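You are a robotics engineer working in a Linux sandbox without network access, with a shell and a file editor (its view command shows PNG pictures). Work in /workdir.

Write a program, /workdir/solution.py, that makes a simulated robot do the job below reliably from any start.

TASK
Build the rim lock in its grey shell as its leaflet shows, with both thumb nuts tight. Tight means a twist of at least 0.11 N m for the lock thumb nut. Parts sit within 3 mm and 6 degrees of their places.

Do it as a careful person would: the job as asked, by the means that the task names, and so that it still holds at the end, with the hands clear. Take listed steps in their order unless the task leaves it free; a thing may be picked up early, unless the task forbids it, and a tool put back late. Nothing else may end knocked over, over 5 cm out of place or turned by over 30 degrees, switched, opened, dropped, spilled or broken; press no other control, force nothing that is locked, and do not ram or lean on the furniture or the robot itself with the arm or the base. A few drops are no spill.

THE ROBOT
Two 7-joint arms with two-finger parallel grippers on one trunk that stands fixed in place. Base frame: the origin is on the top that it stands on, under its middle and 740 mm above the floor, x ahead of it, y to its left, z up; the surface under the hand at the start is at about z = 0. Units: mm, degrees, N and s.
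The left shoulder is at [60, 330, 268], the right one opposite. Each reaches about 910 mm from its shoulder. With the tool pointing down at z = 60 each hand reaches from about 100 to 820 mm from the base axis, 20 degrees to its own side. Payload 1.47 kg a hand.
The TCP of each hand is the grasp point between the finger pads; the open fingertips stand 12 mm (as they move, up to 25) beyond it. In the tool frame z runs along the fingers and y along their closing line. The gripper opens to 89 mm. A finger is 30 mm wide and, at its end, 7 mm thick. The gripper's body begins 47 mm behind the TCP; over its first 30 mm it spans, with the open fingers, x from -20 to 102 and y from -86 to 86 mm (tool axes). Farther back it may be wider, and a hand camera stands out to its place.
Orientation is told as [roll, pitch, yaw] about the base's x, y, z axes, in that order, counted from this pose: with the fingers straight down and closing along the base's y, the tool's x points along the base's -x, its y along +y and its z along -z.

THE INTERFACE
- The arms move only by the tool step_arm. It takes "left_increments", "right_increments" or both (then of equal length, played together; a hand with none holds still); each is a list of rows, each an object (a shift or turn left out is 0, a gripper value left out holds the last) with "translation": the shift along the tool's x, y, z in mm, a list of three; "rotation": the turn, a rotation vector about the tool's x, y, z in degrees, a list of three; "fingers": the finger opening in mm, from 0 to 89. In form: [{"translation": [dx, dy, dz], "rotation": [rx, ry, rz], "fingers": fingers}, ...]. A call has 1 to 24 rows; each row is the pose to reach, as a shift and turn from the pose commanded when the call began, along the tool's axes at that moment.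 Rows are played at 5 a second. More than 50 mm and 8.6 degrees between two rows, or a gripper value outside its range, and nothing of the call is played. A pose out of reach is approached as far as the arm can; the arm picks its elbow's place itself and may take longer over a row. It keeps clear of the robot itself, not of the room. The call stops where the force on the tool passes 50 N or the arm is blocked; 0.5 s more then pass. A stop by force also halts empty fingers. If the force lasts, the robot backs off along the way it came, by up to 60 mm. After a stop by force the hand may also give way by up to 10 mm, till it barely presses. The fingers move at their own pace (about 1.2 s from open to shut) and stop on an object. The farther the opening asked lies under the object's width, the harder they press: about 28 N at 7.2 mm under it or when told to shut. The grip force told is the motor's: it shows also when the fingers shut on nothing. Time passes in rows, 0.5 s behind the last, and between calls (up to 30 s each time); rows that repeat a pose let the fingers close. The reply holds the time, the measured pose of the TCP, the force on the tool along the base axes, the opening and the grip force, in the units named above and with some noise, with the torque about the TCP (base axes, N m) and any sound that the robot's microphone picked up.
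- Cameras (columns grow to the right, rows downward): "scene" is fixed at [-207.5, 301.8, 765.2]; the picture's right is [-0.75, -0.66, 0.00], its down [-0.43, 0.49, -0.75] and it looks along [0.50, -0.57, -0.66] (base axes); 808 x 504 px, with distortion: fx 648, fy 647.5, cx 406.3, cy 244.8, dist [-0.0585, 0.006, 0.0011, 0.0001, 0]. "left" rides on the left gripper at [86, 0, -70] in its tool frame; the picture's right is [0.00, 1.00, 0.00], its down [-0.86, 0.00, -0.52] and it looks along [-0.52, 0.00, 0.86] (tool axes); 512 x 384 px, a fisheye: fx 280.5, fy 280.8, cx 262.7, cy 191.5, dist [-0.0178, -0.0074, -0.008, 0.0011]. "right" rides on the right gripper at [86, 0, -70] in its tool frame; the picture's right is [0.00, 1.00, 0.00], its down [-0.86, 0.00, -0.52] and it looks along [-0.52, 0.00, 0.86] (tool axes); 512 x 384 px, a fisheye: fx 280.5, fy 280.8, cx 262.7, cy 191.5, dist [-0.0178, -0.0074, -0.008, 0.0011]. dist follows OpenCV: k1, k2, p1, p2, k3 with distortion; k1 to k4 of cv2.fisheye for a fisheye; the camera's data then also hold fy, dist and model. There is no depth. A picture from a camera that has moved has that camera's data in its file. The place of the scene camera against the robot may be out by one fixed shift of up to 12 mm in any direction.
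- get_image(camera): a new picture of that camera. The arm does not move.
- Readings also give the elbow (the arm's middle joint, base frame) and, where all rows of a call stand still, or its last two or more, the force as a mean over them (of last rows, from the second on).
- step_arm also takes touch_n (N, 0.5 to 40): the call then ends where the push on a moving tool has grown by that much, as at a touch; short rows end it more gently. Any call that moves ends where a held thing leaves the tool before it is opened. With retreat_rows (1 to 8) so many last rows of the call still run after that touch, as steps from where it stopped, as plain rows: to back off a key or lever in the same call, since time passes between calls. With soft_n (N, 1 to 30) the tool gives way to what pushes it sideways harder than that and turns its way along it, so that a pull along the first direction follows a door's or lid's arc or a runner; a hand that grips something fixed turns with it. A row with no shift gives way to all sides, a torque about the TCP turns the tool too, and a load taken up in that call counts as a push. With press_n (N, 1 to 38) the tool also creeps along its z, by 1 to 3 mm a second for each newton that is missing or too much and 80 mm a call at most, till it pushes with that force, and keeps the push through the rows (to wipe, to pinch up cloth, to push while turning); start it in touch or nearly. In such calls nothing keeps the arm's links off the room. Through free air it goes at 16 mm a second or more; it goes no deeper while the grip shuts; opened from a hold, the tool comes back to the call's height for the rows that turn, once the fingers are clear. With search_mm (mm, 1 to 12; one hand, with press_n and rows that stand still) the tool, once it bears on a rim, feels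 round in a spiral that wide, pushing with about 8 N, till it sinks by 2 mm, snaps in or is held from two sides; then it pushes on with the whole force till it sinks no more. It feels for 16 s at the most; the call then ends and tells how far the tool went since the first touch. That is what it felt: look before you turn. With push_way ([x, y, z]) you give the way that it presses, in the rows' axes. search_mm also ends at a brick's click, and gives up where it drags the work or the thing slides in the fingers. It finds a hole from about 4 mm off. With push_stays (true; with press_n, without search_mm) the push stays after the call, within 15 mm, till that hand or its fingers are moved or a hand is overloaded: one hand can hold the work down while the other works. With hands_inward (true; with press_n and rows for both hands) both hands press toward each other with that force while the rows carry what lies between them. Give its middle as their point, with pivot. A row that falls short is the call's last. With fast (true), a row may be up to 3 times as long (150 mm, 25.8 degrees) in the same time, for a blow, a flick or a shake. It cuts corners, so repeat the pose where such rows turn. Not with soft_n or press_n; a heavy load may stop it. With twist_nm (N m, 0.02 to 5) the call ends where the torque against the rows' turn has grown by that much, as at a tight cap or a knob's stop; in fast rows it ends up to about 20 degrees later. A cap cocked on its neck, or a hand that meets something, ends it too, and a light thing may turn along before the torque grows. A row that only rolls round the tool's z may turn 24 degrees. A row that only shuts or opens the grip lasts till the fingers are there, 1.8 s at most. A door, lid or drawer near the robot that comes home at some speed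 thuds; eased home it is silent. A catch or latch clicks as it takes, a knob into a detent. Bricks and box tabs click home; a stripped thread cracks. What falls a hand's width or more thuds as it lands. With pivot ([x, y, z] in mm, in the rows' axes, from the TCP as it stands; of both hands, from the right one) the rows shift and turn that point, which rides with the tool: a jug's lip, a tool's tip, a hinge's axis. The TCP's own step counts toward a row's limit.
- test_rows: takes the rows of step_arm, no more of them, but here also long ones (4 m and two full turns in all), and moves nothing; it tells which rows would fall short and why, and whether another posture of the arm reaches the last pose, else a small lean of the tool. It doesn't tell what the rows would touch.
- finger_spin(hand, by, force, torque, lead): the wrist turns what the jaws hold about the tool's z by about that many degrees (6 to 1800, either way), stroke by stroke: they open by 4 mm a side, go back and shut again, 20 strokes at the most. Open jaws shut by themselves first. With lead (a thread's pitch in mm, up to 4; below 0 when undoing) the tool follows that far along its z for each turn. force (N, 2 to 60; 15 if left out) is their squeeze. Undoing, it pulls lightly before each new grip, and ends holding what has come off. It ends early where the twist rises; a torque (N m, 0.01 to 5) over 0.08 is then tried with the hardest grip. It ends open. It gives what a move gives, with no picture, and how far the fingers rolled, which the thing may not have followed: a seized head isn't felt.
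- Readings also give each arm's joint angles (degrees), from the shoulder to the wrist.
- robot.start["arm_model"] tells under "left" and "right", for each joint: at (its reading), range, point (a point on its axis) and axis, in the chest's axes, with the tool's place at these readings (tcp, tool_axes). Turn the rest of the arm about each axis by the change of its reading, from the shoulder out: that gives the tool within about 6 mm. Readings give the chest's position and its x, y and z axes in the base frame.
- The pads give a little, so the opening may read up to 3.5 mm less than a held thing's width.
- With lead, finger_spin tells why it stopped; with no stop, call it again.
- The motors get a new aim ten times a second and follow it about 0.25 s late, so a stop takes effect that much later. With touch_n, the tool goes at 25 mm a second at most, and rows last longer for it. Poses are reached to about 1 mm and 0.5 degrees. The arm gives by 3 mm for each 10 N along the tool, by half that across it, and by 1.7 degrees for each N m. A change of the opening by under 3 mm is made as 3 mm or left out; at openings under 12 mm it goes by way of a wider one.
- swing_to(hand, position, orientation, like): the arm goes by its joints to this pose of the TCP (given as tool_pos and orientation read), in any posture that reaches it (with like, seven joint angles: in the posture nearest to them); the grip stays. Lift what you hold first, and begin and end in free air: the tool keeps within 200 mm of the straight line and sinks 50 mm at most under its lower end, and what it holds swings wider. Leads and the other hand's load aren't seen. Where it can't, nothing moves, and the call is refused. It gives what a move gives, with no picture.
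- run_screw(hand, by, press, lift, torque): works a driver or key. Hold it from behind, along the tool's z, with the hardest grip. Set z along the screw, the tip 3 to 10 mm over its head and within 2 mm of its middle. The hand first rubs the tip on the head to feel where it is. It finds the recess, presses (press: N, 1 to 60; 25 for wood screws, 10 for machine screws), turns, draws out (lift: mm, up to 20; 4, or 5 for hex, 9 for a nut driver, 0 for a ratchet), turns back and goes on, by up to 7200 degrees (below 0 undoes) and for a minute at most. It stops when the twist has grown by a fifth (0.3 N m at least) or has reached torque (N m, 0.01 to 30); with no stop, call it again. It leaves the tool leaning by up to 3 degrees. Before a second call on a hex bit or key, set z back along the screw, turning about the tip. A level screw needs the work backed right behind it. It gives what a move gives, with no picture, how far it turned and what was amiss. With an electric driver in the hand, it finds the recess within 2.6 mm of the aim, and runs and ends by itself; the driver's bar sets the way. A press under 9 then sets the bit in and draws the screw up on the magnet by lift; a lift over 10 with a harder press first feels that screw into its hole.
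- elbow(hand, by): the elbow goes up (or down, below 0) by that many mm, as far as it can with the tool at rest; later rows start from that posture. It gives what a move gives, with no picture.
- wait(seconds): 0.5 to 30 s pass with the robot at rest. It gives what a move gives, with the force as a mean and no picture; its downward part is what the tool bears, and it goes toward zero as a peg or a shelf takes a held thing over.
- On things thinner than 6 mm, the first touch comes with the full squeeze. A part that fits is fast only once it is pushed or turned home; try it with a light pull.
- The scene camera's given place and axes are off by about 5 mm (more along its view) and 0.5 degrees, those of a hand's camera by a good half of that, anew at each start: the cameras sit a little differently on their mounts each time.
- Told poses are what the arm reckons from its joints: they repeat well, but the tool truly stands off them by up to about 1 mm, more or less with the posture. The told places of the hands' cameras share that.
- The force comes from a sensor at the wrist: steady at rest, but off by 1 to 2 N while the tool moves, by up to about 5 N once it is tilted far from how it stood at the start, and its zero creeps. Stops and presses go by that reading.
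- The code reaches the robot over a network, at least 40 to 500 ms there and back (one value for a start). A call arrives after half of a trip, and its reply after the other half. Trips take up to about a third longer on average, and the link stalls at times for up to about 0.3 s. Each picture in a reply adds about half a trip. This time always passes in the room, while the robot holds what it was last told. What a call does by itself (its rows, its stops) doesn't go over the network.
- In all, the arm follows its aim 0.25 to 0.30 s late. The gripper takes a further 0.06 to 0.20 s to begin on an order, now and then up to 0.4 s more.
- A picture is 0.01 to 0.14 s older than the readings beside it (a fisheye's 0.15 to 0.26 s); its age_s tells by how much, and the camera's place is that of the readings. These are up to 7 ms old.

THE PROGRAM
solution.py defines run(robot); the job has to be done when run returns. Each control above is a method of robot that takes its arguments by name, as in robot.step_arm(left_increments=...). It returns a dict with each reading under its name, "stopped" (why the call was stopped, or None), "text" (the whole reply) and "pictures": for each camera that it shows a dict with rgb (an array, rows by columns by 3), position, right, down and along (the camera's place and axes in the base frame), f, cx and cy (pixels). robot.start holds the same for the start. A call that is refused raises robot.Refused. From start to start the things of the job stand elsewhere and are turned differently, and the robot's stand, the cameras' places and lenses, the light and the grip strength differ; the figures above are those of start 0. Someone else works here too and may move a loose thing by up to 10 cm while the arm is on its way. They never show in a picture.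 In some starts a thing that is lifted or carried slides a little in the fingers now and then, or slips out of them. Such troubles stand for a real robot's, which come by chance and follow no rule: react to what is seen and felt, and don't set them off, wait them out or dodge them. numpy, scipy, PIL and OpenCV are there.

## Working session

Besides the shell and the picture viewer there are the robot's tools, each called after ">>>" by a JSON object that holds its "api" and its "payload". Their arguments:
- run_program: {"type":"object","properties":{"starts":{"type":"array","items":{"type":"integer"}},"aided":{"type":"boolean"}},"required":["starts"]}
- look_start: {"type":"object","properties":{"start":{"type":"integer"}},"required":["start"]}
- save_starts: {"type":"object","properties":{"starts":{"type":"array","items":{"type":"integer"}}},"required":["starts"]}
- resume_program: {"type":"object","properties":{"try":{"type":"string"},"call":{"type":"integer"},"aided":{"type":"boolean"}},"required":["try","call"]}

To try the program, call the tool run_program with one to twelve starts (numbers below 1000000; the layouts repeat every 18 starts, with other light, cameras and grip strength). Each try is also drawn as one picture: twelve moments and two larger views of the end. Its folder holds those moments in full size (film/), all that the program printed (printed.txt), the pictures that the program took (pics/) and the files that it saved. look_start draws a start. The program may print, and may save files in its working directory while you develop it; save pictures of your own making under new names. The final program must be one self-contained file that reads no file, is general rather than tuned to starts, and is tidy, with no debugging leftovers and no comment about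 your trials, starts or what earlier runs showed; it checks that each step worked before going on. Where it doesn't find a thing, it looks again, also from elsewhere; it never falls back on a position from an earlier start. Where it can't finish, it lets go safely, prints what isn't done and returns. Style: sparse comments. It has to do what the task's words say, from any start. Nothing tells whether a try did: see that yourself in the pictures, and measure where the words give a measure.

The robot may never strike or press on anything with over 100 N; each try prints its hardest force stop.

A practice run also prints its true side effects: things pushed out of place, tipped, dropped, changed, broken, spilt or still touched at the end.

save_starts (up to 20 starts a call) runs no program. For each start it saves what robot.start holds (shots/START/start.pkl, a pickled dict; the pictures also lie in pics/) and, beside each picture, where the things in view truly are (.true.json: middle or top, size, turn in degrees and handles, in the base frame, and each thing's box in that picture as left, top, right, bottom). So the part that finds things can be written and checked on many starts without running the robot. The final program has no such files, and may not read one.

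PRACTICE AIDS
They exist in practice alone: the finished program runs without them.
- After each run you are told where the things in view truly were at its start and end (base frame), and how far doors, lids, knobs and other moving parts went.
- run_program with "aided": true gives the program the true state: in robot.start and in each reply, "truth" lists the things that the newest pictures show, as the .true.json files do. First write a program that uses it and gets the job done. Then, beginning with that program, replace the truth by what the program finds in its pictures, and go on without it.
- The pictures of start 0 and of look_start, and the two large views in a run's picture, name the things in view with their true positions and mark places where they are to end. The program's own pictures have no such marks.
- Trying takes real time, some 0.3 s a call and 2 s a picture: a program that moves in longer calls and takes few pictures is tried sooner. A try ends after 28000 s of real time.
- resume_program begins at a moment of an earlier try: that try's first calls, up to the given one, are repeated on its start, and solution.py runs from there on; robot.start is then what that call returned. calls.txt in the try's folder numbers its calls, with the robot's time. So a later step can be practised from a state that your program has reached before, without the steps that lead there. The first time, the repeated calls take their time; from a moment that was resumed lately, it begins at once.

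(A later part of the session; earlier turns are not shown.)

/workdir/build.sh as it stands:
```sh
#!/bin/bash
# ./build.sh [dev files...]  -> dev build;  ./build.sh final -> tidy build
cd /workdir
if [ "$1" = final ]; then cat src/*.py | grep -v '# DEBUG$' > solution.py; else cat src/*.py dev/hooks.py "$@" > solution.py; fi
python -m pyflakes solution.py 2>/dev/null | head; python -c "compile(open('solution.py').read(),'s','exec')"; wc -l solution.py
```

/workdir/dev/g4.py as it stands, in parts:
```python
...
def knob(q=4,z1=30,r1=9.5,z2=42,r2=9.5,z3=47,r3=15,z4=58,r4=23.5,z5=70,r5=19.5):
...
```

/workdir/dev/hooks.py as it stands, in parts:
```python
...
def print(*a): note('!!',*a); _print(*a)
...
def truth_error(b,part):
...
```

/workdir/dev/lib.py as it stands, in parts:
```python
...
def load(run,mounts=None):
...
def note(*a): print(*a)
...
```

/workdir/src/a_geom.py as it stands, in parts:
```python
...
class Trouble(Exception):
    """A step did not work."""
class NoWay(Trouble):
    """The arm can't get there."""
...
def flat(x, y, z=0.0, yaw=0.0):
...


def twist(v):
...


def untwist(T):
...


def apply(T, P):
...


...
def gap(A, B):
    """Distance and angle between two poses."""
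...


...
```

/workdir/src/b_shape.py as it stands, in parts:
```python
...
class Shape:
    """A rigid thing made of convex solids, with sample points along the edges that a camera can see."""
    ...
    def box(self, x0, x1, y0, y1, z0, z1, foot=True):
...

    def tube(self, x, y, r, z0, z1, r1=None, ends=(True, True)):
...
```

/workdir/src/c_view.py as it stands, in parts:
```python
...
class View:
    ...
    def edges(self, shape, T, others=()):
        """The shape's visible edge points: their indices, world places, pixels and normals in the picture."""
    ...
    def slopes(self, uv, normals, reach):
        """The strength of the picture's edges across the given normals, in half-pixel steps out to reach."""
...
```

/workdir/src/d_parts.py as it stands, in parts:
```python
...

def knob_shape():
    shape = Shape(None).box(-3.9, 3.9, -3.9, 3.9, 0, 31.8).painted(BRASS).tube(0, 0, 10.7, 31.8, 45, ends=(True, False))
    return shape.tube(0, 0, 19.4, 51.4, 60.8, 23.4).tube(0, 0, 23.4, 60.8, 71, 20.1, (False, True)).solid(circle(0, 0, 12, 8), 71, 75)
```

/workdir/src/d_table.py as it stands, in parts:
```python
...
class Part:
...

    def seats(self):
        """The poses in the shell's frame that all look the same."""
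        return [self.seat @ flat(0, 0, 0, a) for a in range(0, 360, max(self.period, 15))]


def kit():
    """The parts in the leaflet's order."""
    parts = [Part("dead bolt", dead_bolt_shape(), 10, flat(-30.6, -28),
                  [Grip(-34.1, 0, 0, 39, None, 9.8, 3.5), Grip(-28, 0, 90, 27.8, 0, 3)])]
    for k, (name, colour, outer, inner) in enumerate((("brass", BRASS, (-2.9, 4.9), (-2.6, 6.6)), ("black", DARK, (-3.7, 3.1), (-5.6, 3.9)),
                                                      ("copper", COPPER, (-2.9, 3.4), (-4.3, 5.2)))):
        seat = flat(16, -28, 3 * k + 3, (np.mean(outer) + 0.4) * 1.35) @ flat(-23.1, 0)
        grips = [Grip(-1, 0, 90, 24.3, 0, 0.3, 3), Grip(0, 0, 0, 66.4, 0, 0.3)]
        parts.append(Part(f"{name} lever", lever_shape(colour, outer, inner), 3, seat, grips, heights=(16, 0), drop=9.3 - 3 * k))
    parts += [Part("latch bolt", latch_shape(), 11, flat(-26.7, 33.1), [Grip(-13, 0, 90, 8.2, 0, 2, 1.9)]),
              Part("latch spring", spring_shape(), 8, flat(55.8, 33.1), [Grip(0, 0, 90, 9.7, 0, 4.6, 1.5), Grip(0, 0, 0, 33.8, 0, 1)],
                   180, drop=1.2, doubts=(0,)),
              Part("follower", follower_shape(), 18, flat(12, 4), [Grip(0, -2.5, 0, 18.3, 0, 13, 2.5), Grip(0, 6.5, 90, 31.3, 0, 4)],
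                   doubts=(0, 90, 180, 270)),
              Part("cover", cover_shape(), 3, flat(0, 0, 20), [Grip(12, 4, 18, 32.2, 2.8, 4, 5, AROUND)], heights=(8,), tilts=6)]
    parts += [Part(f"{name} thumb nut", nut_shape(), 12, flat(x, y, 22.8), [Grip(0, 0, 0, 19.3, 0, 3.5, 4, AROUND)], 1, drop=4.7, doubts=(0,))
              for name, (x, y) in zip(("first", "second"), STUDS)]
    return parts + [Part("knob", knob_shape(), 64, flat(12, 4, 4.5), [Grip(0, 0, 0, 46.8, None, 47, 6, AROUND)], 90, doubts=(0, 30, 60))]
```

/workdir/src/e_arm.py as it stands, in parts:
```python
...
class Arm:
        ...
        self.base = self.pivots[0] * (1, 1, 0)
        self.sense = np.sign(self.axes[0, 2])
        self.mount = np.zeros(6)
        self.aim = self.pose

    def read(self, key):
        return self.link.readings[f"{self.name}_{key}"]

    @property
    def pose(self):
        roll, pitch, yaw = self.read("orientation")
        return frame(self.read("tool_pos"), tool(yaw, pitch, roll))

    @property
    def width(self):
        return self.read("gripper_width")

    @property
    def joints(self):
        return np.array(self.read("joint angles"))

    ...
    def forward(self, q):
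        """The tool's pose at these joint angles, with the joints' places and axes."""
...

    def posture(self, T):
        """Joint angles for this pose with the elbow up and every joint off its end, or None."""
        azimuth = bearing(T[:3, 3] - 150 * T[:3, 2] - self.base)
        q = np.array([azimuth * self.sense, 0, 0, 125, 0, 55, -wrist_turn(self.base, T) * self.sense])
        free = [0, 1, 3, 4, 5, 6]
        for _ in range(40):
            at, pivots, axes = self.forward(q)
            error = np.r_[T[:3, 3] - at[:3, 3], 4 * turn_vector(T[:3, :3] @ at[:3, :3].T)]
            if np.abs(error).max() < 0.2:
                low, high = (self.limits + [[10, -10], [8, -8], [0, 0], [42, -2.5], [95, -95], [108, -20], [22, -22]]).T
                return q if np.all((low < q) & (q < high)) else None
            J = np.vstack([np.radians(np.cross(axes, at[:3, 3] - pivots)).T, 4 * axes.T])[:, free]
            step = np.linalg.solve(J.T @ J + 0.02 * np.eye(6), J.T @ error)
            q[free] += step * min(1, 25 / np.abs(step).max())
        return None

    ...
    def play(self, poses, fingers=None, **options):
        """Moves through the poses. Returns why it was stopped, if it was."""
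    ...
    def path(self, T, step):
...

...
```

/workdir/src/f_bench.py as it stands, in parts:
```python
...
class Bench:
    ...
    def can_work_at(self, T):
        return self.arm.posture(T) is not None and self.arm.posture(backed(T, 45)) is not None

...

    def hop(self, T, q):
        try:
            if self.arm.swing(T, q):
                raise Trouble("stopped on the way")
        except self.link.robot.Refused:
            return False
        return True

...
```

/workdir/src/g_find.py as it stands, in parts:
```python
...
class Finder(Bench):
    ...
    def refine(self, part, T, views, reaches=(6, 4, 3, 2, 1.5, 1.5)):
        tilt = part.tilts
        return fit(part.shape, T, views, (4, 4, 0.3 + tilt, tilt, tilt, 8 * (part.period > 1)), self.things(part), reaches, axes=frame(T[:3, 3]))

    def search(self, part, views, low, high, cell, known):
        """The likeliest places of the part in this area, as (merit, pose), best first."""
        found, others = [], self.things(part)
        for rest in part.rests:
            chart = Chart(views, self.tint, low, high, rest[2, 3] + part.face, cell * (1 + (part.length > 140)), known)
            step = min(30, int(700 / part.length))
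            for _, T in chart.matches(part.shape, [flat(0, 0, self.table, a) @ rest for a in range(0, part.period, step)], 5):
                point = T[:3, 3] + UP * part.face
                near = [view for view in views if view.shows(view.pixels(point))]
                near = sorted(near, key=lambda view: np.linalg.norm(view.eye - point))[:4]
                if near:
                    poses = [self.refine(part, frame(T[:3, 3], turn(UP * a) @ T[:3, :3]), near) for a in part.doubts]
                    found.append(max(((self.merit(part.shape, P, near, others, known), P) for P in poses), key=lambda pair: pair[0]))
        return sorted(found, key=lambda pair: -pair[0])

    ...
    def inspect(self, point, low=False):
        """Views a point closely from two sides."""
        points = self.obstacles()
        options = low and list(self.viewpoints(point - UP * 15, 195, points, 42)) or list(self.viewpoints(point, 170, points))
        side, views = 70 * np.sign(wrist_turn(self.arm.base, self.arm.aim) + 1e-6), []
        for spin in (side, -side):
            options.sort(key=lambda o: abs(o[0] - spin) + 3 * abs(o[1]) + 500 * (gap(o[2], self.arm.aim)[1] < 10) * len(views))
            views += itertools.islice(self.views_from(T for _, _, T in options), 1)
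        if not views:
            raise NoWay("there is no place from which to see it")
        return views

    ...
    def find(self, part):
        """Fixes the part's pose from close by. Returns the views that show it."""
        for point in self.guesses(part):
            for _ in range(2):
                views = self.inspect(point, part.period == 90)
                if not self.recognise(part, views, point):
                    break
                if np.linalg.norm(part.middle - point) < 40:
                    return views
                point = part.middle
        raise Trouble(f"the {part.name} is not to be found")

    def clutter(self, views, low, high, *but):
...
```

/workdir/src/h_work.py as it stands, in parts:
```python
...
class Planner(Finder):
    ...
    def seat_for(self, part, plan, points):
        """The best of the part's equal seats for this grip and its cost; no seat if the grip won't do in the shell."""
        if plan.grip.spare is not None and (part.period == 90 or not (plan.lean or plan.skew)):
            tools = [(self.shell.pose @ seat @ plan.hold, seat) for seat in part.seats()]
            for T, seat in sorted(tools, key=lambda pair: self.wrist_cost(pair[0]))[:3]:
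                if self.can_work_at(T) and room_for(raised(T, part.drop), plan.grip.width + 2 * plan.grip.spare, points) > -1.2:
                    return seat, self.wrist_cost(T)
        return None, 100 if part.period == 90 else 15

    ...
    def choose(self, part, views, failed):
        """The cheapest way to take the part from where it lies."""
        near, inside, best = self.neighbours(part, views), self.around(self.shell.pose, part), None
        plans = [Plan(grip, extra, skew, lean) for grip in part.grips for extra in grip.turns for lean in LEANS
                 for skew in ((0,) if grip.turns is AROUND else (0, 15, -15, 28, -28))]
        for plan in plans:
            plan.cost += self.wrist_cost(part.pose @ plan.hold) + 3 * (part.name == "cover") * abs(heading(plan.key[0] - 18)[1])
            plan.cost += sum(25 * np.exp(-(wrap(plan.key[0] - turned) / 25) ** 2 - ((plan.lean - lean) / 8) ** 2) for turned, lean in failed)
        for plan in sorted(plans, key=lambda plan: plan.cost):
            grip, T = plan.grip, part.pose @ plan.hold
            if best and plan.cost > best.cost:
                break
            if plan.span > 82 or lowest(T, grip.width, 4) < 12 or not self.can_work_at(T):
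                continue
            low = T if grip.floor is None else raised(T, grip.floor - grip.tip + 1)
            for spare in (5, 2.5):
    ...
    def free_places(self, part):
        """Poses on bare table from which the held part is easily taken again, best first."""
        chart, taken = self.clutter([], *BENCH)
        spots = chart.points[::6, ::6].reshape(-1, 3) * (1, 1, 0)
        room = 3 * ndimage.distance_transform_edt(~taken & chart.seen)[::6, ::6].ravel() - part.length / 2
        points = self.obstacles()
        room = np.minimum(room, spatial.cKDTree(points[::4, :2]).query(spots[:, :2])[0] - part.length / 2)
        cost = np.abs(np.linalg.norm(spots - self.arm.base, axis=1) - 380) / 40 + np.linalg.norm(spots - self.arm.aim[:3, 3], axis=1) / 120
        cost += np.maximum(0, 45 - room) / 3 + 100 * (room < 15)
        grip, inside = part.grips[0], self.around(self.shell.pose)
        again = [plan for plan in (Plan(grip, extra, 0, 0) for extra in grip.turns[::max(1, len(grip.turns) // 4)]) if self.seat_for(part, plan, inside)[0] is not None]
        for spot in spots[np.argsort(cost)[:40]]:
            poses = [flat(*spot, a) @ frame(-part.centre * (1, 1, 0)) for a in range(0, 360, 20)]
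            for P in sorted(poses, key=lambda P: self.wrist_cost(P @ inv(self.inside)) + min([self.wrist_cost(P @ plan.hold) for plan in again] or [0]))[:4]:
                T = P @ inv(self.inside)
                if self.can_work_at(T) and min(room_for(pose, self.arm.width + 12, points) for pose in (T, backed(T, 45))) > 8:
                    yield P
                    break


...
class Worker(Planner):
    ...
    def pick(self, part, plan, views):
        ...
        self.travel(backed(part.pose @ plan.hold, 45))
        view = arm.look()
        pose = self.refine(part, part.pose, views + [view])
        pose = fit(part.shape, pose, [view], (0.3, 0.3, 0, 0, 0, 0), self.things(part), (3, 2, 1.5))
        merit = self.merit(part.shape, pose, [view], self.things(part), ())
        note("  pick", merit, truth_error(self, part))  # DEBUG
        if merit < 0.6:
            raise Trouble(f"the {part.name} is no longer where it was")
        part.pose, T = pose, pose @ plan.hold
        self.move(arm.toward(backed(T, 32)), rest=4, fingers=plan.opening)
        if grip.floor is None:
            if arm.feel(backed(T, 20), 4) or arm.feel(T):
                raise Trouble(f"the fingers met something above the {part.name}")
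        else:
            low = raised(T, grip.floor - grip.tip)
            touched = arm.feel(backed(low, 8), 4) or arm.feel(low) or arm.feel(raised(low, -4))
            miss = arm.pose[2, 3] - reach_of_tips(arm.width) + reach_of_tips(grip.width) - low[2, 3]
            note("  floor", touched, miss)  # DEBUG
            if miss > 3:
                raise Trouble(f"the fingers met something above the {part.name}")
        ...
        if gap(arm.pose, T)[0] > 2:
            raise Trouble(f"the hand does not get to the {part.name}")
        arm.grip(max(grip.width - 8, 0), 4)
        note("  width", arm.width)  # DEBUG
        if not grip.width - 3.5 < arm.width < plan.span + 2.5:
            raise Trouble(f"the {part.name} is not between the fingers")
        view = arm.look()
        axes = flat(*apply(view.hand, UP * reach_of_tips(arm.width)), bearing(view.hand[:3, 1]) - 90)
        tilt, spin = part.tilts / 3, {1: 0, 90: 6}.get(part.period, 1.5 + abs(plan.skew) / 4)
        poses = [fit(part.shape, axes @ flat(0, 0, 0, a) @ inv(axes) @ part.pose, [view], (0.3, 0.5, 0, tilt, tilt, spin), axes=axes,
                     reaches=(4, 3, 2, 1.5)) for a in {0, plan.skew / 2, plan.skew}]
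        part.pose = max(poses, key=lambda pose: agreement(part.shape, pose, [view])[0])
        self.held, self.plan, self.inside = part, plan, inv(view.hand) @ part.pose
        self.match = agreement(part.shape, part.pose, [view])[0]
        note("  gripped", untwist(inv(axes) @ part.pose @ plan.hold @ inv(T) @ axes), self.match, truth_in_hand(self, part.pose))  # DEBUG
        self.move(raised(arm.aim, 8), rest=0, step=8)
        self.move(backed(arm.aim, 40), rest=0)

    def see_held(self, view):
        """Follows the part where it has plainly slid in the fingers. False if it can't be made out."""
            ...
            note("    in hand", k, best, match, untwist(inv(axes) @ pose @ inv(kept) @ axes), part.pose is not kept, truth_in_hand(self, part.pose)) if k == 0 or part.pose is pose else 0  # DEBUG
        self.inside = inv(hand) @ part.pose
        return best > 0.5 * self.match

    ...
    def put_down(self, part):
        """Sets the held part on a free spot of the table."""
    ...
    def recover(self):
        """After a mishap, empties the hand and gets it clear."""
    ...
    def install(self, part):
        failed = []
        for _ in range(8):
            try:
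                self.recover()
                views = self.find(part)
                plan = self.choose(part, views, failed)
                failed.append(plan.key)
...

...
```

```bash
cd /workdir; python - <<'E'
import re
def sub(f,a,b,c=1):
    s=open(f).read(); assert a in s,(f,a); open(f,'w').write(s.replace(a,b,c))
sub('src/e_arm.py','def posture(self, T):','def posture(self, T, fold=2.5):')
sub('src/e_arm.py','[42, -2.5]','[42, -fold]')
sub('src/f_bench.py','return self.arm.posture(T) is not None and','return self.arm.posture(T, 0) is not None and')
sub('src/f_bench.py','''    def hop(self, T, q):
        try:
''','''    def carry(self, q):
        """Follows the way of a swing at a slow pace."""
        arm, q0 = self.arm, self.arm.joints
        coarse = [arm.forward(q0 + (q - q0) * s)[0] for s in np.linspace(0, 1, 9)]
        n = int(8 * max(max(distance / 18, angle / 6) for distance, angle in itertools.starmap(gap, itertools.pairwise(coarse)))) + 1
        error = untwist(inv(coarse[0]) @ arm.aim)
        if arm.play([arm.forward(q0 + (q - q0) * s)[0] @ twist(error * (1 - s)) for s in np.linspace(0, 1, n + 1)[1:]]):
            raise Trouble("stopped on the way")
        note("  carried", n, arm.joints - q)  # DEBUG

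    def hop(self, T, q):
        if self.held:
            self.carry(q)
        try:
''')
sub('src/h_work.py','cost += np.maximum(0, 45 - room) / 3 + 100 * (room < 15)','cost += np.maximum(0, 45 - room) / 3 + 100 * (room < 15) + 100 * (np.linalg.norm(spots, axis=1) < 240)')
sub('src/d_parts.py','''def knob_shape():
    shape = Shape(None).box(-3.9, 3.9, -3.9, 3.9, 0, 31.8).painted''','''def spindle_shape(step):
    return Shape(None, step).box(-3.9, 3.9, -3.9, 3.9, 0, 31.8)


def knob_shape():
    shape = spindle_shape(2.0).painted''')
sub('src/d_table.py','90, doubts=(0, 30, 60))]','90, doubts=(0,))]')
sub('src/d_table.py','''    def seats(self):''','''    @property
    def is_knob(self):
        return self.period == 90

    def seats(self):''')
sub('src/g_find.py','8 * (part.period > 1))','8 * (part.period > 90))')
sub('src/g_find.py','''    def search(self''','''    def read_spindle(self, knob, view):
        """Adds the view's votes on how the knob's square spindle is turned, and turns the knob's pose to the winner."""
        spindle, head = spindle_shape(0.7), Shape().tube(0, 0, 11.7, 31, 45).tube(0, 0, 24, 51, 71)
        shifts = np.mgrid[-3:4, -3:4].reshape(2, -1)
        for k in range(len(self.votes)):
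            _, P, uv, normals = view.edges(spindle, knob.pose @ flat(0, 0, 0, 2 * k), [(head, knob.pose)])
            if len(P):
                strength, weight = np.sqrt(view.slopes(uv, normals, 3)[1].clip(0, 30)), 1 + 5 * (apply(inv(knob.pose), P)[:, 2] < 0.1)
                self.votes[k] += (weight @ np.take_along_axis(strength, np.round(normals @ shifts + 6).astype(int), 1)).max() / (weight.sum() + 10)
        k = (ndimage.gaussian_filter1d(self.votes, 1.5, mode="wrap").argmax() + 22) % 45 - 22
        knob.pose, self.votes = knob.pose @ flat(0, 0, 0, 2 * k), np.roll(self.votes, -k)
        note("    spindle", 2 * k, truth_error(self, knob))  # DEBUG

    def search(self''')
sub('src/g_find.py','''                if np.linalg.norm(part.middle - point) < 40:
                    return views''','''                if np.linalg.norm(part.middle - point) < 40:
                    self.votes = np.zeros(45)
                    for view in views * part.is_knob:
                        self.read_spindle(part, view)
                    return views''')
sub('src/h_work.py','''        part.pose, T = pose, pose @ plan.hold
''','''        part.pose, T = pose, pose @ plan.hold
        if part.is_knob:
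            self.read_spindle(part, view)
''')
sub('src/h_work.py','{1: 0, 90: 6}.get(part.period, 1.5 + abs(plan.skew) / 4)','(1.5 + abs(plan.skew) / 4) * (part.period > 90)')
sub('src/h_work.py','''        self.held, self.plan, self.inside = part''','''        if part.is_knob:
            self.read_spindle(part, view)
        self.held, self.plan, self.inside = part''')
sub('src/h_work.py','''        self.inside = inv(hand) @ part.pose
        return best''','''        if part.is_knob and part.pose[2, 3] > 55:
            self.read_spindle(part, view)
        self.inside = inv(hand) @ part.pose
        return best''')
sub('src/h_work.py','''            plan.cost += sum(25''','''            plan.cost += part.is_knob * np.cos(np.radians(4 * plan.key[0])) + 1
            plan.cost += sum(25''')
sub('src/h_work.py','''        for _ in range(8):
            try:
                self.recover()
                views = self.find(part)
''','''        for _ in range(12):
            try:
                self.recover()
                before = part.pose
                views = self.find(part)
                if before is None or gap(before, part.pose)[0] > 10:
                    failed.clear()
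''')
sub('src/g_find.py','''                views = self.inspect(point, part.period == 90)
                if not self.recognise''','''                views = self.inspect(point, part.period == 90)
                if not views or not self.recognise''')
sub('src/g_find.py','''        if not views:
            raise NoWay("there is no place from which to see it")
''','')
for f in ('src/g_find.py','src/h_work.py'):
    s=open(f).read(); open(f,'w').write(s.replace('part.period == 90','part.is_knob'))
E
./build.sh; for n in 12 14; do python - <<E
import json,glob
seen={}
for f in glob.glob('/workdir/shots/$n/pics/*.true.json'):
    d=json.load(open(f))
    for t in (d['things'] if isinstance(d,dict) else d): seen[t['name']+str(t.get('centre',t.get('top')))]=(t.get('yaw'),t.get('tilt'),t.get('size'))
for k,v in seen.items(): print($n,k,v)
E
done
```

```text
1632 solution.py
12 dead bolt[267.0, 97.0, 9.0] (-151.0, 0, [107.0, 28.0, 17.0])
12 brass lock lever[325.0, -30.0, 18.0] (-90.0, 0, [66.0, 24.0, 3.0])
12 black lock lever[271.0, -23.0, 18.0] (-84.0, 0, [66.0, 24.0, 3.0])
12 copper lock lever[215.0, -30.0, 18.0] (-90.0, 0, [66.0, 24.0, 3.0])
12 latch bolt[394.0, -23.0, 9.0] (75.0, 0, [124.0, 26.0, 17.0])
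12 lock follower[150.0, -94.0, 10.0] (-138.0, 0, [18.0, 31.0, 20.0])
12 lock cover[394.0, -571.0, 16.0] (128.0, 5, [156.0, 112.0, 16.0])
12 door knob[187.0, -641.0, 38.0] (-62.0, 0, [47.0, 47.0, 75.0])
12 lock thumb nut[122.0, -233.0, 7.0] (97.0, 0, [19.0, 19.0, 14.0])
12 lock thumb nut[199.0, -282.0, 7.0] (-25.0, 0, [19.0, 19.0, 14.0])
12 rim lock leaflet[619.0, -250.0, 133.0] (-90.0, 0, [420.0, 193.0, 265.0])
12 brass cover plate[390.0, 315.0, 20.0] (-90.0, 0, [150.0, 150.0, 16.0])
14 dead bolt[392.0, -113.0, 9.0] (-76.0, 0, [107.0, 28.0, 17.0])
14 brass lock lever[334.0, -120.0, 18.0] (-90.0, 0, [66.0, 24.0, 3.0])
14 black lock lever[278.0, -135.0, 18.0] (-97.0, 0, [66.0, 24.0, 3.0])
14 copper lock lever[223.0, -129.0, 18.0] (-75.0, 0, [66.0, 24.0, 3.0])
14 latch bolt[639.0, -129.0, 9.0] (75.0, 0, [124.0, 26.0, 17.0])
14 lock follower[463.0, -175.0, 10.0] (-142.0, 0, [18.0, 31.0, 20.0])
14 latch spring[231.0, -321.0, 5.0] (89.0, 0, [34.0, 10.0, 10.0])
14 lock cover[128.0, -548.0, 8.0] (-85.0, 0, [156.0, 112.0, 16.0])
14 door knob[189.0, -411.0, 38.0] (-44.0, 0, [47.0, 47.0, 75.0])
14 lock thumb nut[322.0, -486.0, 7.0] (4.0, 0, [19.0, 19.0, 14.0])
14 lock thumb nut[217.0, -313.0, 9.0] (70.0, 23, [19.0, 19.0, 14.0])
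14 brass cover plate[390.0, 215.0, 20.0] (-90.0, 0, [150.0, 150.0, 16.0])
14 yellow dimmer knob[225.0, 186.0, 17.0] (-90.0, 0, [24.0, 24.0, 17.0])
```

>>> {"api": "look_start", "payload": {"start": 12}}

```text
time_s: 0.0
left_tool_pos: [513.1, -22.2, 268.6]
left_orientation: [0.0, 0.0, 0.0]
left_ft_force: [0.0, 0.0, 0.0]
left_ft_torque: [0.0, 0.0, 0.0]
left_gripper_width: 88.7
left_gripper_force: 0.0
left_joint angles: [19.6, 20.7, 22.7, 85.1, -8.1, 75.8, -137.0]
left_elbow: [194.1, 261.2, 525.1]
right_tool_pos: [374.4, -519.8, 295.0]
right_orientation: [0.0, -0.1, 0.0]
right_ft_force: [0.0, 0.0, 0.0]
right_ft_torque: [0.0, 0.0, 0.0]
right_gripper_width: 88.7
right_gripper_force: 0.1
right_joint angles: [-57.5, -23.6, 22.0, 127.2, 9.0, 75.0, 140.5]
right_elbow: [37.0, -258.1, 555.9]
chest position: [-0.1, 0.1, 267.9]
chest axes: [[1.0, -0.0004, 0.0], [0.0004, 1.0, 0.0], [0.0, 0.0, 1.0]]
pictures: runs/019_start12/pics/000_scene.png, runs/019_start12/pics/000_right.png, runs/019_start12/pics/000_left.png
```

View /workdir/runs/019_start12/pics/000_scene.png

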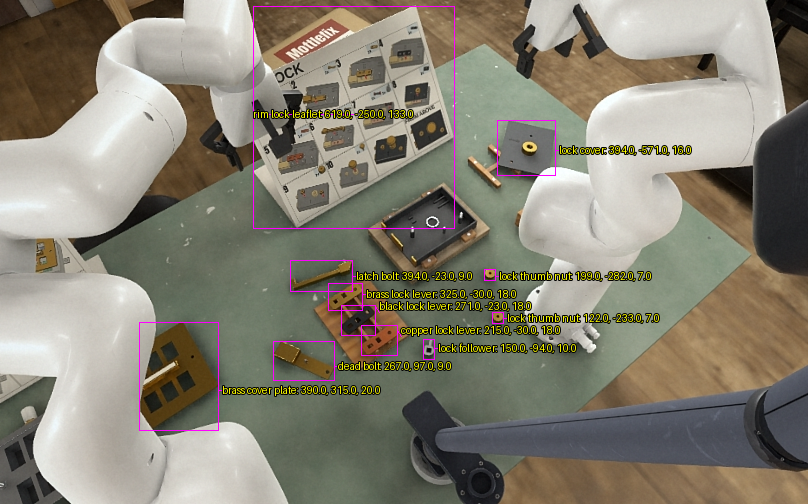

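View /workdir/runs/019_start12/pics/000_right.png

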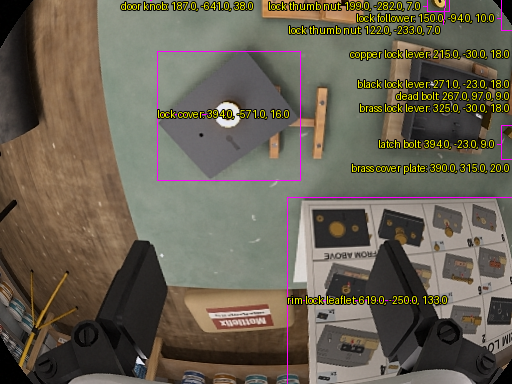

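```bash
cd /workdir; cat > dev/ed.py <<'E'
def sub(f,a,b,c=1):
    f='/workdir/src/'+[x for x in __import__('os').listdir('/workdir/src') if x.startswith(f)][0]
    s=open(f).read(); assert a in s,(f,a); open(f,'w').write(s.replace(a,b,c))
E
python - <<'E'
import sys; sys.path.insert(0,'dev')
from ed import sub
sub('a_','''# ---------------------------------------------------------------- poses''','''class Missing(Trouble):
    """A part is nowhere to be seen."""


# ---------------------------------------------------------------- poses''')
sub('g_','raise Trouble(f"the {part.name} is not to be found")','raise Missing(f"the {part.name} is not to be found")')
sub('h_','''    def install(self, part):
''','''    def uncover(self, part):
        """Moves the cover aside, since the missing part may lie under it."""
        cover = self.named["cover"]
        if self.uncovered or cover.seated or cover.pose is None:
            raise Missing(f"the {part.name} is not to be found")
        self.uncovered, spot = True, cover.middle
        self.install(cover, aside=True)
        part.pose = flat(*spot[:2])

    def install(self, part, aside=False):
''')
sub('h_','''                if plan.seat is None:
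                    self.put_down(part)
                    continue
''','''                if plan.seat is None or aside:
                    self.put_down(part)
                    if aside:
                        return
                    continue
''')
sub('h_','''            except Trouble as trouble:
                print(f"{trouble}; trying again")''','''            except Missing:
                self.uncover(part)
            except Trouble as trouble:
                print(f"{trouble}; trying again")''')
sub('h_','    upset = False\n','    upset = uncovered = False\n')
E
./build.sh; cat > dev/n.sh <<'E'
#!/bin/bash
# brief notes of a run
for d in /workdir/runs/$1_start*; do echo "# $(basename $d)"; awk '/^==/{p=$2" "$3} /!!|STOP|put down/{print p": "$0} /  down/{n[p]++} END{for(k in n) if(n[k]>2) print k" downs "n[k]}' $d/notes.txt | cut -c1-150 | uniq | head -${2:-14}; grep -A12 Traceback $d/printed.txt | tail -4; done
E
chmod +x dev/n.sh
```

```text
1649 solution.py
```

>>> {"api": "run_program", "payload": {"starts": [6,7,8,9,10,11,12,13,14,15,16,17], "aided": true}}

```text
start 6: the program ran to its end; ended at 869 s after 572 calls; force stops 0; side effects: none; picture: runs/020_start6/film.png
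truly, at the start (base frame, mm): dead bolt middle [82.0, -156.0, 9.0], turned 68.0 degrees; brass lock lever middle [327.0, -130.0, 18.0], turned -83.0 degrees; black lock lever middle [273.0, -127.0, 18.0], turned -93.0 degrees; copper lock lever middle [215.0, -130.0, 18.0], turned -90.0 degrees; latch bolt middle [388.0, -12.0, 9.0], turned 176.0 degrees; lock follower middle [210.0, -205.0, 10.0], turned -109.0 degrees; latch spring middle [452.0, -322.0, 5.0], turned 83.0 degrees; lock cover middle [359.0, -634.0, 18.0], turned 38.0 degrees; door knob middle [231.0, -351.0, 38.0], turned 84.0 degrees; lock thumb nut middle [224.0, -408.0, 7.0], turned -86.0 degrees; lock thumb nut middle [241.0, -461.0, 7.0], turned -9.0 degrees; rim lock leaflet middle [602.0, -324.0, 133.0], turned -85.0 degrees; brass cover plate middle [390.0, 215.0, 20.0], turned -90.0 degrees
truly, at the end (base frame, mm): dead bolt middle [322.0, -319.0, 31.0], turned -90.0 degrees; brass lock lever middle [321.0, -343.0, 27.0], turned -88.0 degrees; black lock lever middle [322.0, -343.0, 30.0], turned -91.0 degrees; copper lock lever middle [335.0, -340.0, 33.0], turned -96.0 degrees; latch bolt middle [388.0, -12.0, 9.0], turned 176.0 degrees; lock follower middle [210.0, -205.0, 10.0], turned -109.0 degrees; latch spring middle [452.0, -322.0, 5.0], turned 83.0 degrees; lock cover middle [120.0, -698.0, 8.0], turned -60.0 degrees; door knob middle [231.0, -351.0, 38.0], turned 84.0 degrees; lock thumb nut middle [224.0, -408.0, 7.0], turned -86.0 degrees; lock thumb nut middle [241.0, -461.0, 7.0], turned -9.0 degrees
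stopped on the way; trying again
stopped on the way; trying again
Not done: the copper lever is not to be found.

start 7: the program ran to its end; ended at 891 s after 591 calls; force stops 0; side effects: none; picture: runs/020_start7/film.png
truly, at the start (base frame, mm): dead bolt middle [340.0, -95.0, 9.0], turned 116.0 degrees; brass lock lever middle [272.0, -128.0, 18.0], turned -83.0 degrees; black lock lever middle [225.0, -128.0, 18.0], turned -92.0 degrees; copper lock lever middle [177.0, -128.0, 18.0], turned -84.0 degrees; latch bolt middle [413.0, -243.0, 9.0], turned 102.0 degrees; lock follower middle [145.0, -413.0, 10.0], turned 16.0 degrees; latch spring middle [56.0, -93.0, 5.0], turned -28.0 degrees; lock cover middle [369.0, -673.0, 15.0], turned -76.0 degrees; door knob middle [397.0, -448.0, 38.0], turned 153.0 degrees; lock thumb nut middle [192.0, -239.0, 7.0], turned -70.0 degrees; lock thumb nut middle [436.0, -374.0, 7.0], turned 14.0 degrees; rim lock leaflet middle [565.0, -342.0, 133.0], turned -89.0 degrees; brass cover plate middle [340.0, 215.0, 20.0], turned -90.0 degrees
truly, at the end (base frame, mm): dead bolt middle [272.0, -320.0, 31.0], turned -90.0 degrees; brass lock lever middle [271.0, -343.0, 27.0], turned -88.0 degrees; black lock lever middle [272.0, -343.0, 30.0], turned -89.0 degrees; copper lock lever middle [272.0, -343.0, 33.0], turned -89.0 degrees; latch bolt middle [329.0, -324.0, 31.0], turned -90.0 degrees; lock follower middle [145.0, -413.0, 10.0], turned 16.0 degrees; latch spring middle [56.0, -93.0, 5.0], turned -28.0 degrees; lock cover middle [84.0, -717.0, 8.0], turned 162.0 degrees; door knob middle [397.0, -448.0, 38.0], turned 153.0 degrees; lock thumb nut middle [192.0, -239.0, 7.0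], turned -70.0 degrees; lock thumb nut middle [436.0, -374.0, 7.0], turned 14.0 degrees
Not done: the latch spring is not to be found.

start 8: the program ran to its end; ended at 903 s after 651 calls; force stops 0; side effects: none; picture: runs/020_start8/film.png
truly, at the start (base frame, mm): dead bolt middle [268.0, 77.0, 9.0], turned 158.0 degrees; brass lock lever middle [318.0, -30.0, 18.0], turned -85.0 degrees; black lock lever middle [272.0, -37.0, 18.0], turned -88.0 degrees; copper lock lever middle [222.0, -37.0, 18.0], turned -75.0 degrees; latch bolt middle [509.0, 117.0, 9.0], turned 5.0 degrees; lock follower middle [105.0, -408.0, 10.0], turned -179.0 degrees; latch spring middle [137.0, -244.0, 5.0], turned -172.0 degrees; lock cover middle [429.0, -541.0, 16.0], turned -3.0 degrees; door knob middle [250.0, -383.0, 38.0], turned 104.0 degrees; lock thumb nut middle [467.0, -185.0, 7.0], turned 57.0 degrees; lock thumb nut middle [317.0, -437.0, 7.0], turned 84.0 degrees; rim lock leaflet middle [610.0, -232.0, 133.0], turned -85.0 degrees
truly, at the end (base frame, mm): dead bolt middle [322.0, -219.0, 31.0], turned -90.0 degrees; brass lock lever middle [321.0, -243.0, 27.0], turned -87.0 degrees; black lock lever middle [322.0, -243.0, 30.0], turned -90.0 degrees; copper lock lever middle [322.0, -243.0, 33.0], turned -89.0 degrees; latch bolt middle [379.0, -224.0, 31.0], turned -90.0 degrees; lock follower middle [105.0, -408.0, 10.0], turned -179.0 degrees; latch spring middle [382.0, -306.0, 27.0], turned -89.0 degrees; lock cover middle [624.0, -572.0, 8.0], turned -140.0 degrees; door knob middle [250.0, -383.0, 38.0], turned 104.0 degrees; lock thumb nut middle [467.0, -185.0, 7.0], turned 57.0 degrees; lock thumb nut middle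 [317.0, -437.0, 7.0], turned 84.0 degrees; rim lock leaflet middle [610.0, -232.0, 133.0], turned -85.0 degrees; brass cover plate middle [390.0, 315.0, 20.0], turned -90.0 degrees; black dimmer knob middle [225.0, 390.0, 17.0], turned -90.0 degrees; yellow dimmer knob middle [225.0, 286.0, 17.0], turned -90.0 degrees
Not done: the follower is not to be found.

start 9: the program ran to its end; ended at 1425 s after 785 calls; force stops 0; side effects: none; picture: runs/020_start9/film.png
truly, at the start (base frame, mm): dead bolt middle [428.0, -48.0, 9.0], turned 29.0 degrees; brass lock lever middle [318.0, -222.0, 18.0], turned -79.0 degrees; black lock lever middle [259.0, -222.0, 18.0], turned -84.0 degrees; copper lock lever middle [211.0, -239.0, 18.0], turned -85.0 degrees; latch bolt middle [236.0, -108.0, 9.0], turned 76.0 degrees; lock follower middle [175.0, -475.0, 10.0], turned -33.0 degrees; latch spring middle [138.0, -545.0, 5.0], turned -167.0 degrees; lock cover middle [400.0, -675.0, 20.0], turned -90.0 degrees; door knob middle [56.0, -602.0, 38.0], turned -135.0 degrees; lock thumb nut middle [481.0, -725.0, 7.0], turned -95.0 degrees; lock thumb nut middle [216.0, -530.0, 7.0], turned -76.0 degrees; brass cover plate middle [390.0, 115.0, 20.0], turned -90.0 degrees; yellow dimmer knob middle [225.0, 86.0, 17.0], turned -90.0 degrees; blue dimmer knob middle [225.0, 138.0, 17.0], turned -90.0 degrees
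truly, at the end (base frame, mm): dead bolt middle [322.0, -419.0, 31.0], turned -90.0 degrees; brass lock lever middle [321.0, -443.0, 27.0], turned -89.0 degrees; black lock lever middle [321.0, -443.0, 30.0], turned -89.0 degrees; copper lock lever middle [322.0, -443.0, 33.0], turned -88.0 degrees; latch bolt middle [379.0, -423.0, 31.0], turned -90.0 degrees; lock follower middle [361.0, -462.0, 32.0], turned -88.0 degrees; latch spring middle [383.0, -506.0, 27.0], turned 90.0 degrees; lock cover middle [350.0, -450.0, 50.0], turned -90.0 degrees; door knob middle [43.0, -555.0, 15.0], turned -165.0 degrees; lock thumb nut middle [322.0, -508.0, 52.0], turned -102.0 degrees; lock thumb nut middle [353.0, -410.0, 52.0], turned -51.0 degrees
the brass lever is not between the fingers; trying again
the brass lever is not between the fingers; trying again
Not done: the knob is not to be found.

start 10: the program ran to its end; ended at 1903 s after 1069 calls; force stops 0; side effects: none; picture: runs/020_start10/film.png
truly, at the start (base frame, mm): dead bolt middle [195.0, -155.0, 9.0], turned 15.0 degrees; brass lock lever middle [323.0, -25.0, 18.0], turned -87.0 degrees; black lock lever middle [260.0, -23.0, 18.0], turned -93.0 degrees; copper lock lever middle [215.0, -30.0, 18.0], turned -90.0 degrees; latch bolt middle [489.0, 67.0, 9.0], turned 164.0 degrees; lock follower middle [234.0, -277.0, 10.0], turned 144.0 degrees; latch spring middle [352.0, -395.0, 5.0], turned 111.0 degrees; lock cover middle [404.0, -499.0, 20.0], turned -175.0 degrees; door knob middle [219.0, -337.0, 38.0], turned 177.0 degrees; lock thumb nut middle [159.0, -390.0, 7.0], turned -61.0 degrees; lock thumb nut middle [114.0, -233.0, 7.0], turned -39.0 degrees
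truly, at the end (base frame, mm): dead bolt middle [322.0, -219.0, 31.0], turned -90.0 degrees; brass lock lever middle [322.0, -243.0, 27.0], turned -88.0 degrees; black lock lever middle [322.0, -243.0, 30.0], turned -90.0 degrees; copper lock lever middle [322.0, -243.0, 33.0], turned -89.0 degrees; latch bolt middle [379.0, -223.0, 31.0], turned -90.0 degrees; lock follower middle [360.0, -262.0, 32.0], turned -90.0 degrees; latch spring middle [383.0, -306.0, 27.0], turned -91.0 degrees; lock cover middle [350.0, -250.0, 50.0], turned -90.0 degrees; door knob middle [354.0, -262.0, 64.0], turned -179.0 degrees; lock thumb nut middle [322.0, -308.0, 52.0], turned -49.0 degrees; lock thumb nut middle [353.0, -210.0, 52.0], turned -103.0 degrees; rim lock leaflet middle [619.0, -252.0, 133.0], turned -91.0 degrees; black dimmer knob middle [225.0, 390.0, 17.0], turned -90.0 degrees
stopped on the way; trying again
the brass lever is not between the fingers; trying again
stopped on the way; trying again
stopped on the way; trying again
the fingers met something above the copper lever; trying again
the latch bolt does not go in; trying again
stopped on the way; trying again
the knob has turned in the fingers; trying again

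start 11: the program ran to its end; ended at 1533 s after 824 calls; force stops 0; side effects: none; picture: runs/020_start11/film.png
truly, at the start (base frame, mm): dead bolt middle [189.0, -214.0, 9.0], turned 156.0 degrees; brass lock lever middle [328.0, -24.0, 18.0], turned -91.0 degrees; black lock lever middle [261.0, -30.0, 18.0], turned -94.0 degrees; copper lock lever middle [215.0, -30.0, 18.0], turned -90.0 degrees; latch bolt middle [342.0, 102.0, 9.0], turned 135.0 degrees; lock follower middle [144.0, -424.0, 10.0], turned 87.0 degrees; latch spring middle [142.0, -102.0, 5.0], turned 19.0 degrees; lock cover middle [389.0, -416.0, 17.0], turned 1.0 degrees; door knob middle [360.0, -583.0, 38.0], turned 120.0 degrees; lock thumb nut middle [175.0, -323.0, 7.0], turned -51.0 degrees; lock thumb nut middle [308.0, -516.0, 7.0], turned 122.0 degrees; rim lock leaflet middle [604.0, -202.0, 133.0], turned -85.0 degrees
truly, at the end (base frame, mm): dead bolt middle [322.0, -219.0, 31.0], turned -90.0 degrees; brass lock lever middle [321.0, -243.0, 27.0], turned -88.0 degrees; black lock lever middle [322.0, -243.0, 30.0], turned -89.0 degrees; copper lock lever middle [322.0, -242.0, 33.0], turned -89.0 degrees; latch bolt middle [379.0, -223.0, 31.0], turned -90.0 degrees; lock follower middle [360.0, -262.0, 32.0], turned -90.0 degrees; latch spring middle [384.0, -305.0, 27.0], turned 90.0 degrees; lock cover middle [349.0, -250.0, 50.0], turned -90.0 degrees; door knob middle [312.0, -578.0, 16.0], turned 11.0 degrees; lock thumb nut middle [322.0, -308.0, 52.0], turned -61.0 degrees; lock thumb nut middle [353.0, -210.0, 52.0], turned 165.0 degrees; black dimmer knob middle [225.0, 390.0, 17.0], turned -90.0 degrees
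the latch bolt is not between the fingers; trying again
stopped on the way; trying again
the knob has turned in the fingers; trying again
Not done: the knob is not to be found.

start 12: the program ran to its end; ended at 1433 s after 782 calls; force stops 0; side effects: none; picture: runs/020_start12/film.png
truly, at the start (base frame, mm): dead bolt middle [267.0, 97.0, 9.0], turned -151.0 degrees; brass lock lever middle [325.0, -30.0, 18.0], turned -90.0 degrees; black lock lever middle [271.0, -23.0, 18.0], turned -84.0 degrees; copper lock lever middle [215.0, -30.0, 18.0], turned -90.0 degrees; latch bolt middle [394.0, -23.0, 9.0], turned 75.0 degrees; lock follower middle [150.0, -94.0, 10.0], turned -138.0 degrees; lock cover middle [394.0, -571.0, 16.0], turned 128.0 degrees; door knob middle [187.0, -641.0, 38.0], turned -62.0 degrees; lock thumb nut middle [122.0, -233.0, 7.0], turned 97.0 degrees; lock thumb nut middle [199.0, -282.0, 7.0], turned -25.0 degrees; rim lock leaflet middle [619.0, -250.0, 133.0], turned -90.0 degrees; brass cover plate middle [390.0, 315.0, 20.0], turned -90.0 degrees
truly, at the end (base frame, mm): dead bolt middle [322.0, -219.0, 31.0], turned -90.0 degrees; brass lock lever middle [321.0, -243.0, 27.0], turned -88.0 degrees; black lock lever middle [322.0, -243.0, 30.0], turned -90.0 degrees; copper lock lever middle [322.0, -243.0, 33.0], turned -89.0 degrees; latch bolt middle [379.0, -223.0, 31.0], turned -89.0 degrees; lock cover middle [350.0, -250.0, 50.0], turned -89.0 degrees; door knob middle [354.0, -262.0, 64.0], turned 1.0 degrees; lock thumb nut middle [353.0, -210.0, 52.0], turned 31.0 degrees; lock thumb nut middle [322.0, -308.0, 52.0], turned -113.0 degrees; rim lock leaflet middle [619.0, -250.0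, 133.0], turned -90.0 degrees

start 13: the program ran to its end; ended at 1370 s after 676 calls; force stops 0; side effects: none; picture: runs/020_start13/film.png
truly, at the start (base frame, mm): dead bolt middle [497.0, 11.0, 9.0], turned 6.0 degrees; brass lock lever middle [322.0, -134.0, 18.0], turned -83.0 degrees; black lock lever middle [261.0, -133.0, 18.0], turned -95.0 degrees; copper lock lever middle [208.0, -133.0, 18.0], turned -88.0 degrees; latch bolt middle [443.0, -142.0, 9.0], turned -136.0 degrees; lock follower middle [226.0, -342.0, 10.0], turned 103.0 degrees; latch spring middle [306.0, -544.0, 5.0], turned 40.0 degrees; lock cover middle [415.0, -671.0, 8.0], turned 3.0 degrees; door knob middle [191.0, -241.0, 38.0], turned 131.0 degrees; lock thumb nut middle [112.0, -446.0, 7.0], turned 149.0 degrees; lock thumb nut middle [477.0, -518.0, 7.0], turned -63.0 degrees; rim lock leaflet middle [614.0, -339.0, 133.0], turned -91.0 degrees; brass cover plate middle [390.0, 215.0, 20.0], turned -90.0 degrees; yellow dimmer knob middle [225.0, 186.0, 17.0], turned -90.0 degrees
truly, at the end (base frame, mm): dead bolt middle [322.0, -320.0, 31.0], turned -90.0 degrees; brass lock lever middle [321.0, -343.0, 27.0], turned -87.0 degrees; black lock lever middle [322.0, -343.0, 30.0], turned -90.0 degrees; copper lock lever middle [322.0, -343.0, 33.0], turned -89.0 degrees; latch bolt middle [379.0, -325.0, 31.0], turned -90.0 degrees; lock follower middle [361.0, -362.0, 32.0], turned -92.0 degrees; latch spring middle [383.0, -405.0, 27.0], turned -88.0 degrees; lock cover middle [350.0, -350.0, 50.0], turned -90.0 degrees; door knob middle [355.0, -362.0, 64.0], turned 88.0 degrees; lock thumb nut middle [322.0, -408.0, 52.0], turned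 176.0 degrees; lock thumb nut middle [353.0, -310.0, 52.0], turned 12.0 degrees; rim lock leaflet middle [614.0, -339.0, 133.0], turned -91.0 degrees

start 14: the program ran to its end; ended at 1359 s after 739 calls; force stops 0; side effects: none; picture: runs/020_start14/film.png
truly, at the start (base frame, mm): dead bolt middle [392.0, -113.0, 9.0], turned -76.0 degrees; brass lock lever middle [334.0, -120.0, 18.0], turned -90.0 degrees; black lock lever middle [278.0, -135.0, 18.0], turned -97.0 degrees; copper lock lever middle [223.0, -129.0, 18.0], turned -75.0 degrees; latch bolt middle [639.0, -129.0, 9.0], turned 75.0 degrees; lock follower middle [463.0, -175.0, 10.0], turned -142.0 degrees; latch spring middle [231.0, -321.0, 5.0], turned 89.0 degrees; lock cover middle [128.0, -548.0, 8.0], turned -85.0 degrees; door knob middle [189.0, -411.0, 38.0], turned -44.0 degrees; lock thumb nut middle [322.0, -486.0, 7.0], turned 4.0 degrees; lock thumb nut middle [217.0, -313.0, 9.0], turned 70.0 degrees; brass cover plate middle [390.0, 215.0, 20.0], turned -90.0 degrees; yellow dimmer knob middle [225.0, 186.0, 17.0], turned -90.0 degrees
truly, at the end (base frame, mm): dead bolt middle [322.0, -319.0, 31.0], turned -90.0 degrees; brass lock lever middle [320.0, -343.0, 27.0], turned -87.0 degrees; black lock lever middle [322.0, -343.0, 30.0], turned -90.0 degrees; copper lock lever middle [322.0, -343.0, 33.0], turned -89.0 degrees; latch bolt middle [379.0, -323.0, 31.0], turned -90.0 degrees; lock follower middle [360.0, -362.0, 32.0], turned -90.0 degrees; latch spring middle [384.0, -406.0, 27.0], turned 89.0 degrees; lock cover middle [350.0, -350.0, 50.0], turned -89.0 degrees; door knob middle [354.0, -362.0, 64.0], turned -91.0 degrees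; lock thumb nut middle [353.0, -310.0, 52.0], turned 60.0 degrees; lock thumb nut middle [322.0, -408.0, 52.0], turned 23.0 degrees; rim lock leaflet middle [576.0, -431.0, 133.0], turned -92.0 degrees
no clear way; trying again

start 15: the program ran to its end; ended at 1206 s after 652 calls; force stops 0; side effects: none; picture: runs/020_start15/film.png
truly, at the start (base frame, mm): dead bolt middle [451.0, -81.0, 9.0], turned 38.0 degrees; brass lock lever middle [322.0, -128.0, 18.0], turned -90.0 degrees; black lock lever middle [269.0, -127.0, 18.0], turned -84.0 degrees; copper lock lever middle [212.0, -138.0, 18.0], turned -85.0 degrees; latch bolt middle [422.0, -204.0, 9.0], turned -171.0 degrees; lock follower middle [472.0, -399.0, 10.0], turned -22.0 degrees; latch spring middle [98.0, -152.0, 5.0], turned -44.0 degrees; lock cover middle [425.0, -535.0, 20.0], turned -70.0 degrees; door knob middle [155.0, -486.0, 38.0], turned 80.0 degrees; lock thumb nut middle [244.0, -478.0, 7.0], turned -157.0 degrees; lock thumb nut middle [232.0, -342.0, 7.0], turned 122.0 degrees; brass cover plate middle [390.0, 215.0, 20.0], turned -90.0 degrees; rim lock leaflet middle [619.0, -350.0, 133.0], turned -90.0 degrees; yellow dimmer knob middle [225.0, 186.0, 17.0], turned -90.0 degrees
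truly, at the end (base frame, mm): dead bolt middle [322.0, -319.0, 31.0], turned -90.0 degrees; brass lock lever middle [321.0, -343.0, 27.0], turned -88.0 degrees; black lock lever middle [322.0, -343.0, 30.0], turned -89.0 degrees; copper lock lever middle [322.0, -342.0, 33.0], turned -89.0 degrees; latch bolt middle [379.0, -323.0, 31.0], turned -90.0 degrees; lock follower middle [361.0, -362.0, 32.0], turned -91.0 degrees; lock cover middle [350.0, -350.0, 50.0], turned -91.0 degrees; door knob middle [355.0, -362.0, 64.0], turned 88.0 degrees; lock thumb nut middle [353.0, -310.0, 52.0], turned -85.0 degrees; lock thumb nut middle [322.0, -408.0, 52.0], turned 19.0 degrees; rim lock leaflet middle [619.0, -350.0, 133.0], turned -90.0 degrees

start 16: the program ran to its end; ended at 844 s after 541 calls; force stops 0; side effects: none; picture: runs/020_start16/film.png
truly, at the start (base frame, mm): dead bolt middle [397.0, -115.0, 9.0], turned 22.0 degrees; brass lock lever middle [324.0, -23.0, 18.0], turned -80.0 degrees; black lock lever middle [256.0, -21.0, 18.0], turned -91.0 degrees; copper lock lever middle [216.0, -25.0, 18.0], turned -89.0 degrees; latch bolt middle [542.0, 29.0, 9.0], turned -19.0 degrees; lock follower middle [205.0, -197.0, 10.0], turned -145.0 degrees; latch spring middle [386.0, -9.0, 5.0], turned -116.0 degrees; lock cover middle [453.0, -545.0, 16.0], turned -10.0 degrees; door knob middle [311.0, -509.0, 38.0], turned 7.0 degrees; lock thumb nut middle [366.0, -393.0, 7.0], turned 100.0 degrees; lock thumb nut middle [164.0, -468.0, 7.0], turned -81.0 degrees; rim lock leaflet middle [608.0, -236.0, 133.0], turned -86.0 degrees
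truly, at the end (base frame, mm): dead bolt middle [322.0, -219.0, 31.0], turned -90.0 degrees; brass lock lever middle [321.0, -242.0, 27.0], turned -88.0 degrees; black lock lever middle [322.0, -242.0, 30.0], turned -91.0 degrees; copper lock lever middle [322.0, -243.0, 33.0], turned -89.0 degrees; latch bolt middle [542.0, 29.0, 9.0], turned -19.0 degrees; lock follower middle [205.0, -197.0, 10.0], turned -145.0 degrees; latch spring middle [386.0, -9.0, 5.0], turned -116.0 degrees; lock cover middle [300.0, -644.0, 8.0], turned -158.0 degrees; door knob middle [311.0, -509.0, 38.0], turned 7.0 degrees; lock thumb nut middle [366.0, -393.0, 7.0], turned 100.0 degrees; lock thumb nut middle [164.0, -468.0, 7.0], turned -81.0 degrees; rim lock leaflet middle [608.0, -236.0, 133.0], turned -86.0 degrees; brass cover plate middle [390.0, 315.0, 20.0], turned -90.0 degrees; black dimmer knob middle [225.0, 390.0, 17.0], turned -90.0 degrees; yellow dimmer knob middle [225.0, 286.0, 17.0], turned -90.0 degrees
Not done: the latch bolt is not to be found.

start 17: the program ran to its end; ended at 1541 s after 706 calls; force stops 0; side effects: none; picture: runs/020_start17/film.png
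truly, at the start (base frame, mm): dead bolt middle [82.0, -164.0, 9.0], turned 111.0 degrees; brass lock lever middle [333.0, -40.0, 18.0], turned -89.0 degrees; black lock lever middle [279.0, -33.0, 18.0], turned -97.0 degrees; copper lock lever middle [232.0, -39.0, 18.0], turned -88.0 degrees; latch bolt middle [431.0, -79.0, 9.0], turned 90.0 degrees; lock follower middle [436.0, 112.0, 10.0], turned -131.0 degrees; latch spring middle [204.0, -253.0, 5.0], turned -63.0 degrees; lock cover middle [395.0, -563.0, 15.0], turned -161.0 degrees; door knob middle [190.0, -143.0, 38.0], turned -24.0 degrees; lock thumb nut middle [164.0, -350.0, 7.0], turned -89.0 degrees; lock thumb nut middle [466.0, -399.0, 7.0], turned 87.0 degrees; rim lock leaflet middle [612.0, -255.0, 133.0], turned -89.0 degrees
truly, at the end (base frame, mm): dead bolt middle [322.0, -219.0, 31.0], turned -90.0 degrees; brass lock lever middle [321.0, -243.0, 27.0], turned -88.0 degrees; black lock lever middle [323.0, -243.0, 30.0], turned -91.0 degrees; copper lock lever middle [322.0, -243.0, 33.0], turned -90.0 degrees; latch bolt middle [379.0, -224.0, 31.0], turned -90.0 degrees; lock follower middle [360.0, -262.0, 32.0], turned -89.0 degrees; latch spring middle [383.0, -306.0, 27.0], turned 90.0 degrees; lock cover middle [350.0, -251.0, 50.0], turned -91.0 degrees; door knob middle [354.0, -263.0, 64.0], turned 1.0 degrees; lock thumb nut middle [322.0, -308.0, 52.0], turned -81.0 degrees; lock thumb nut middle [353.0, -210.0, 52.0], turned 139.0 degrees; rim lock leaflet middle [612.0, -255.0, 133.0], turned -89.0 degrees; black dimmer knob middle [225.0, 390.0, 17.0], turned -90.0 degrees
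```

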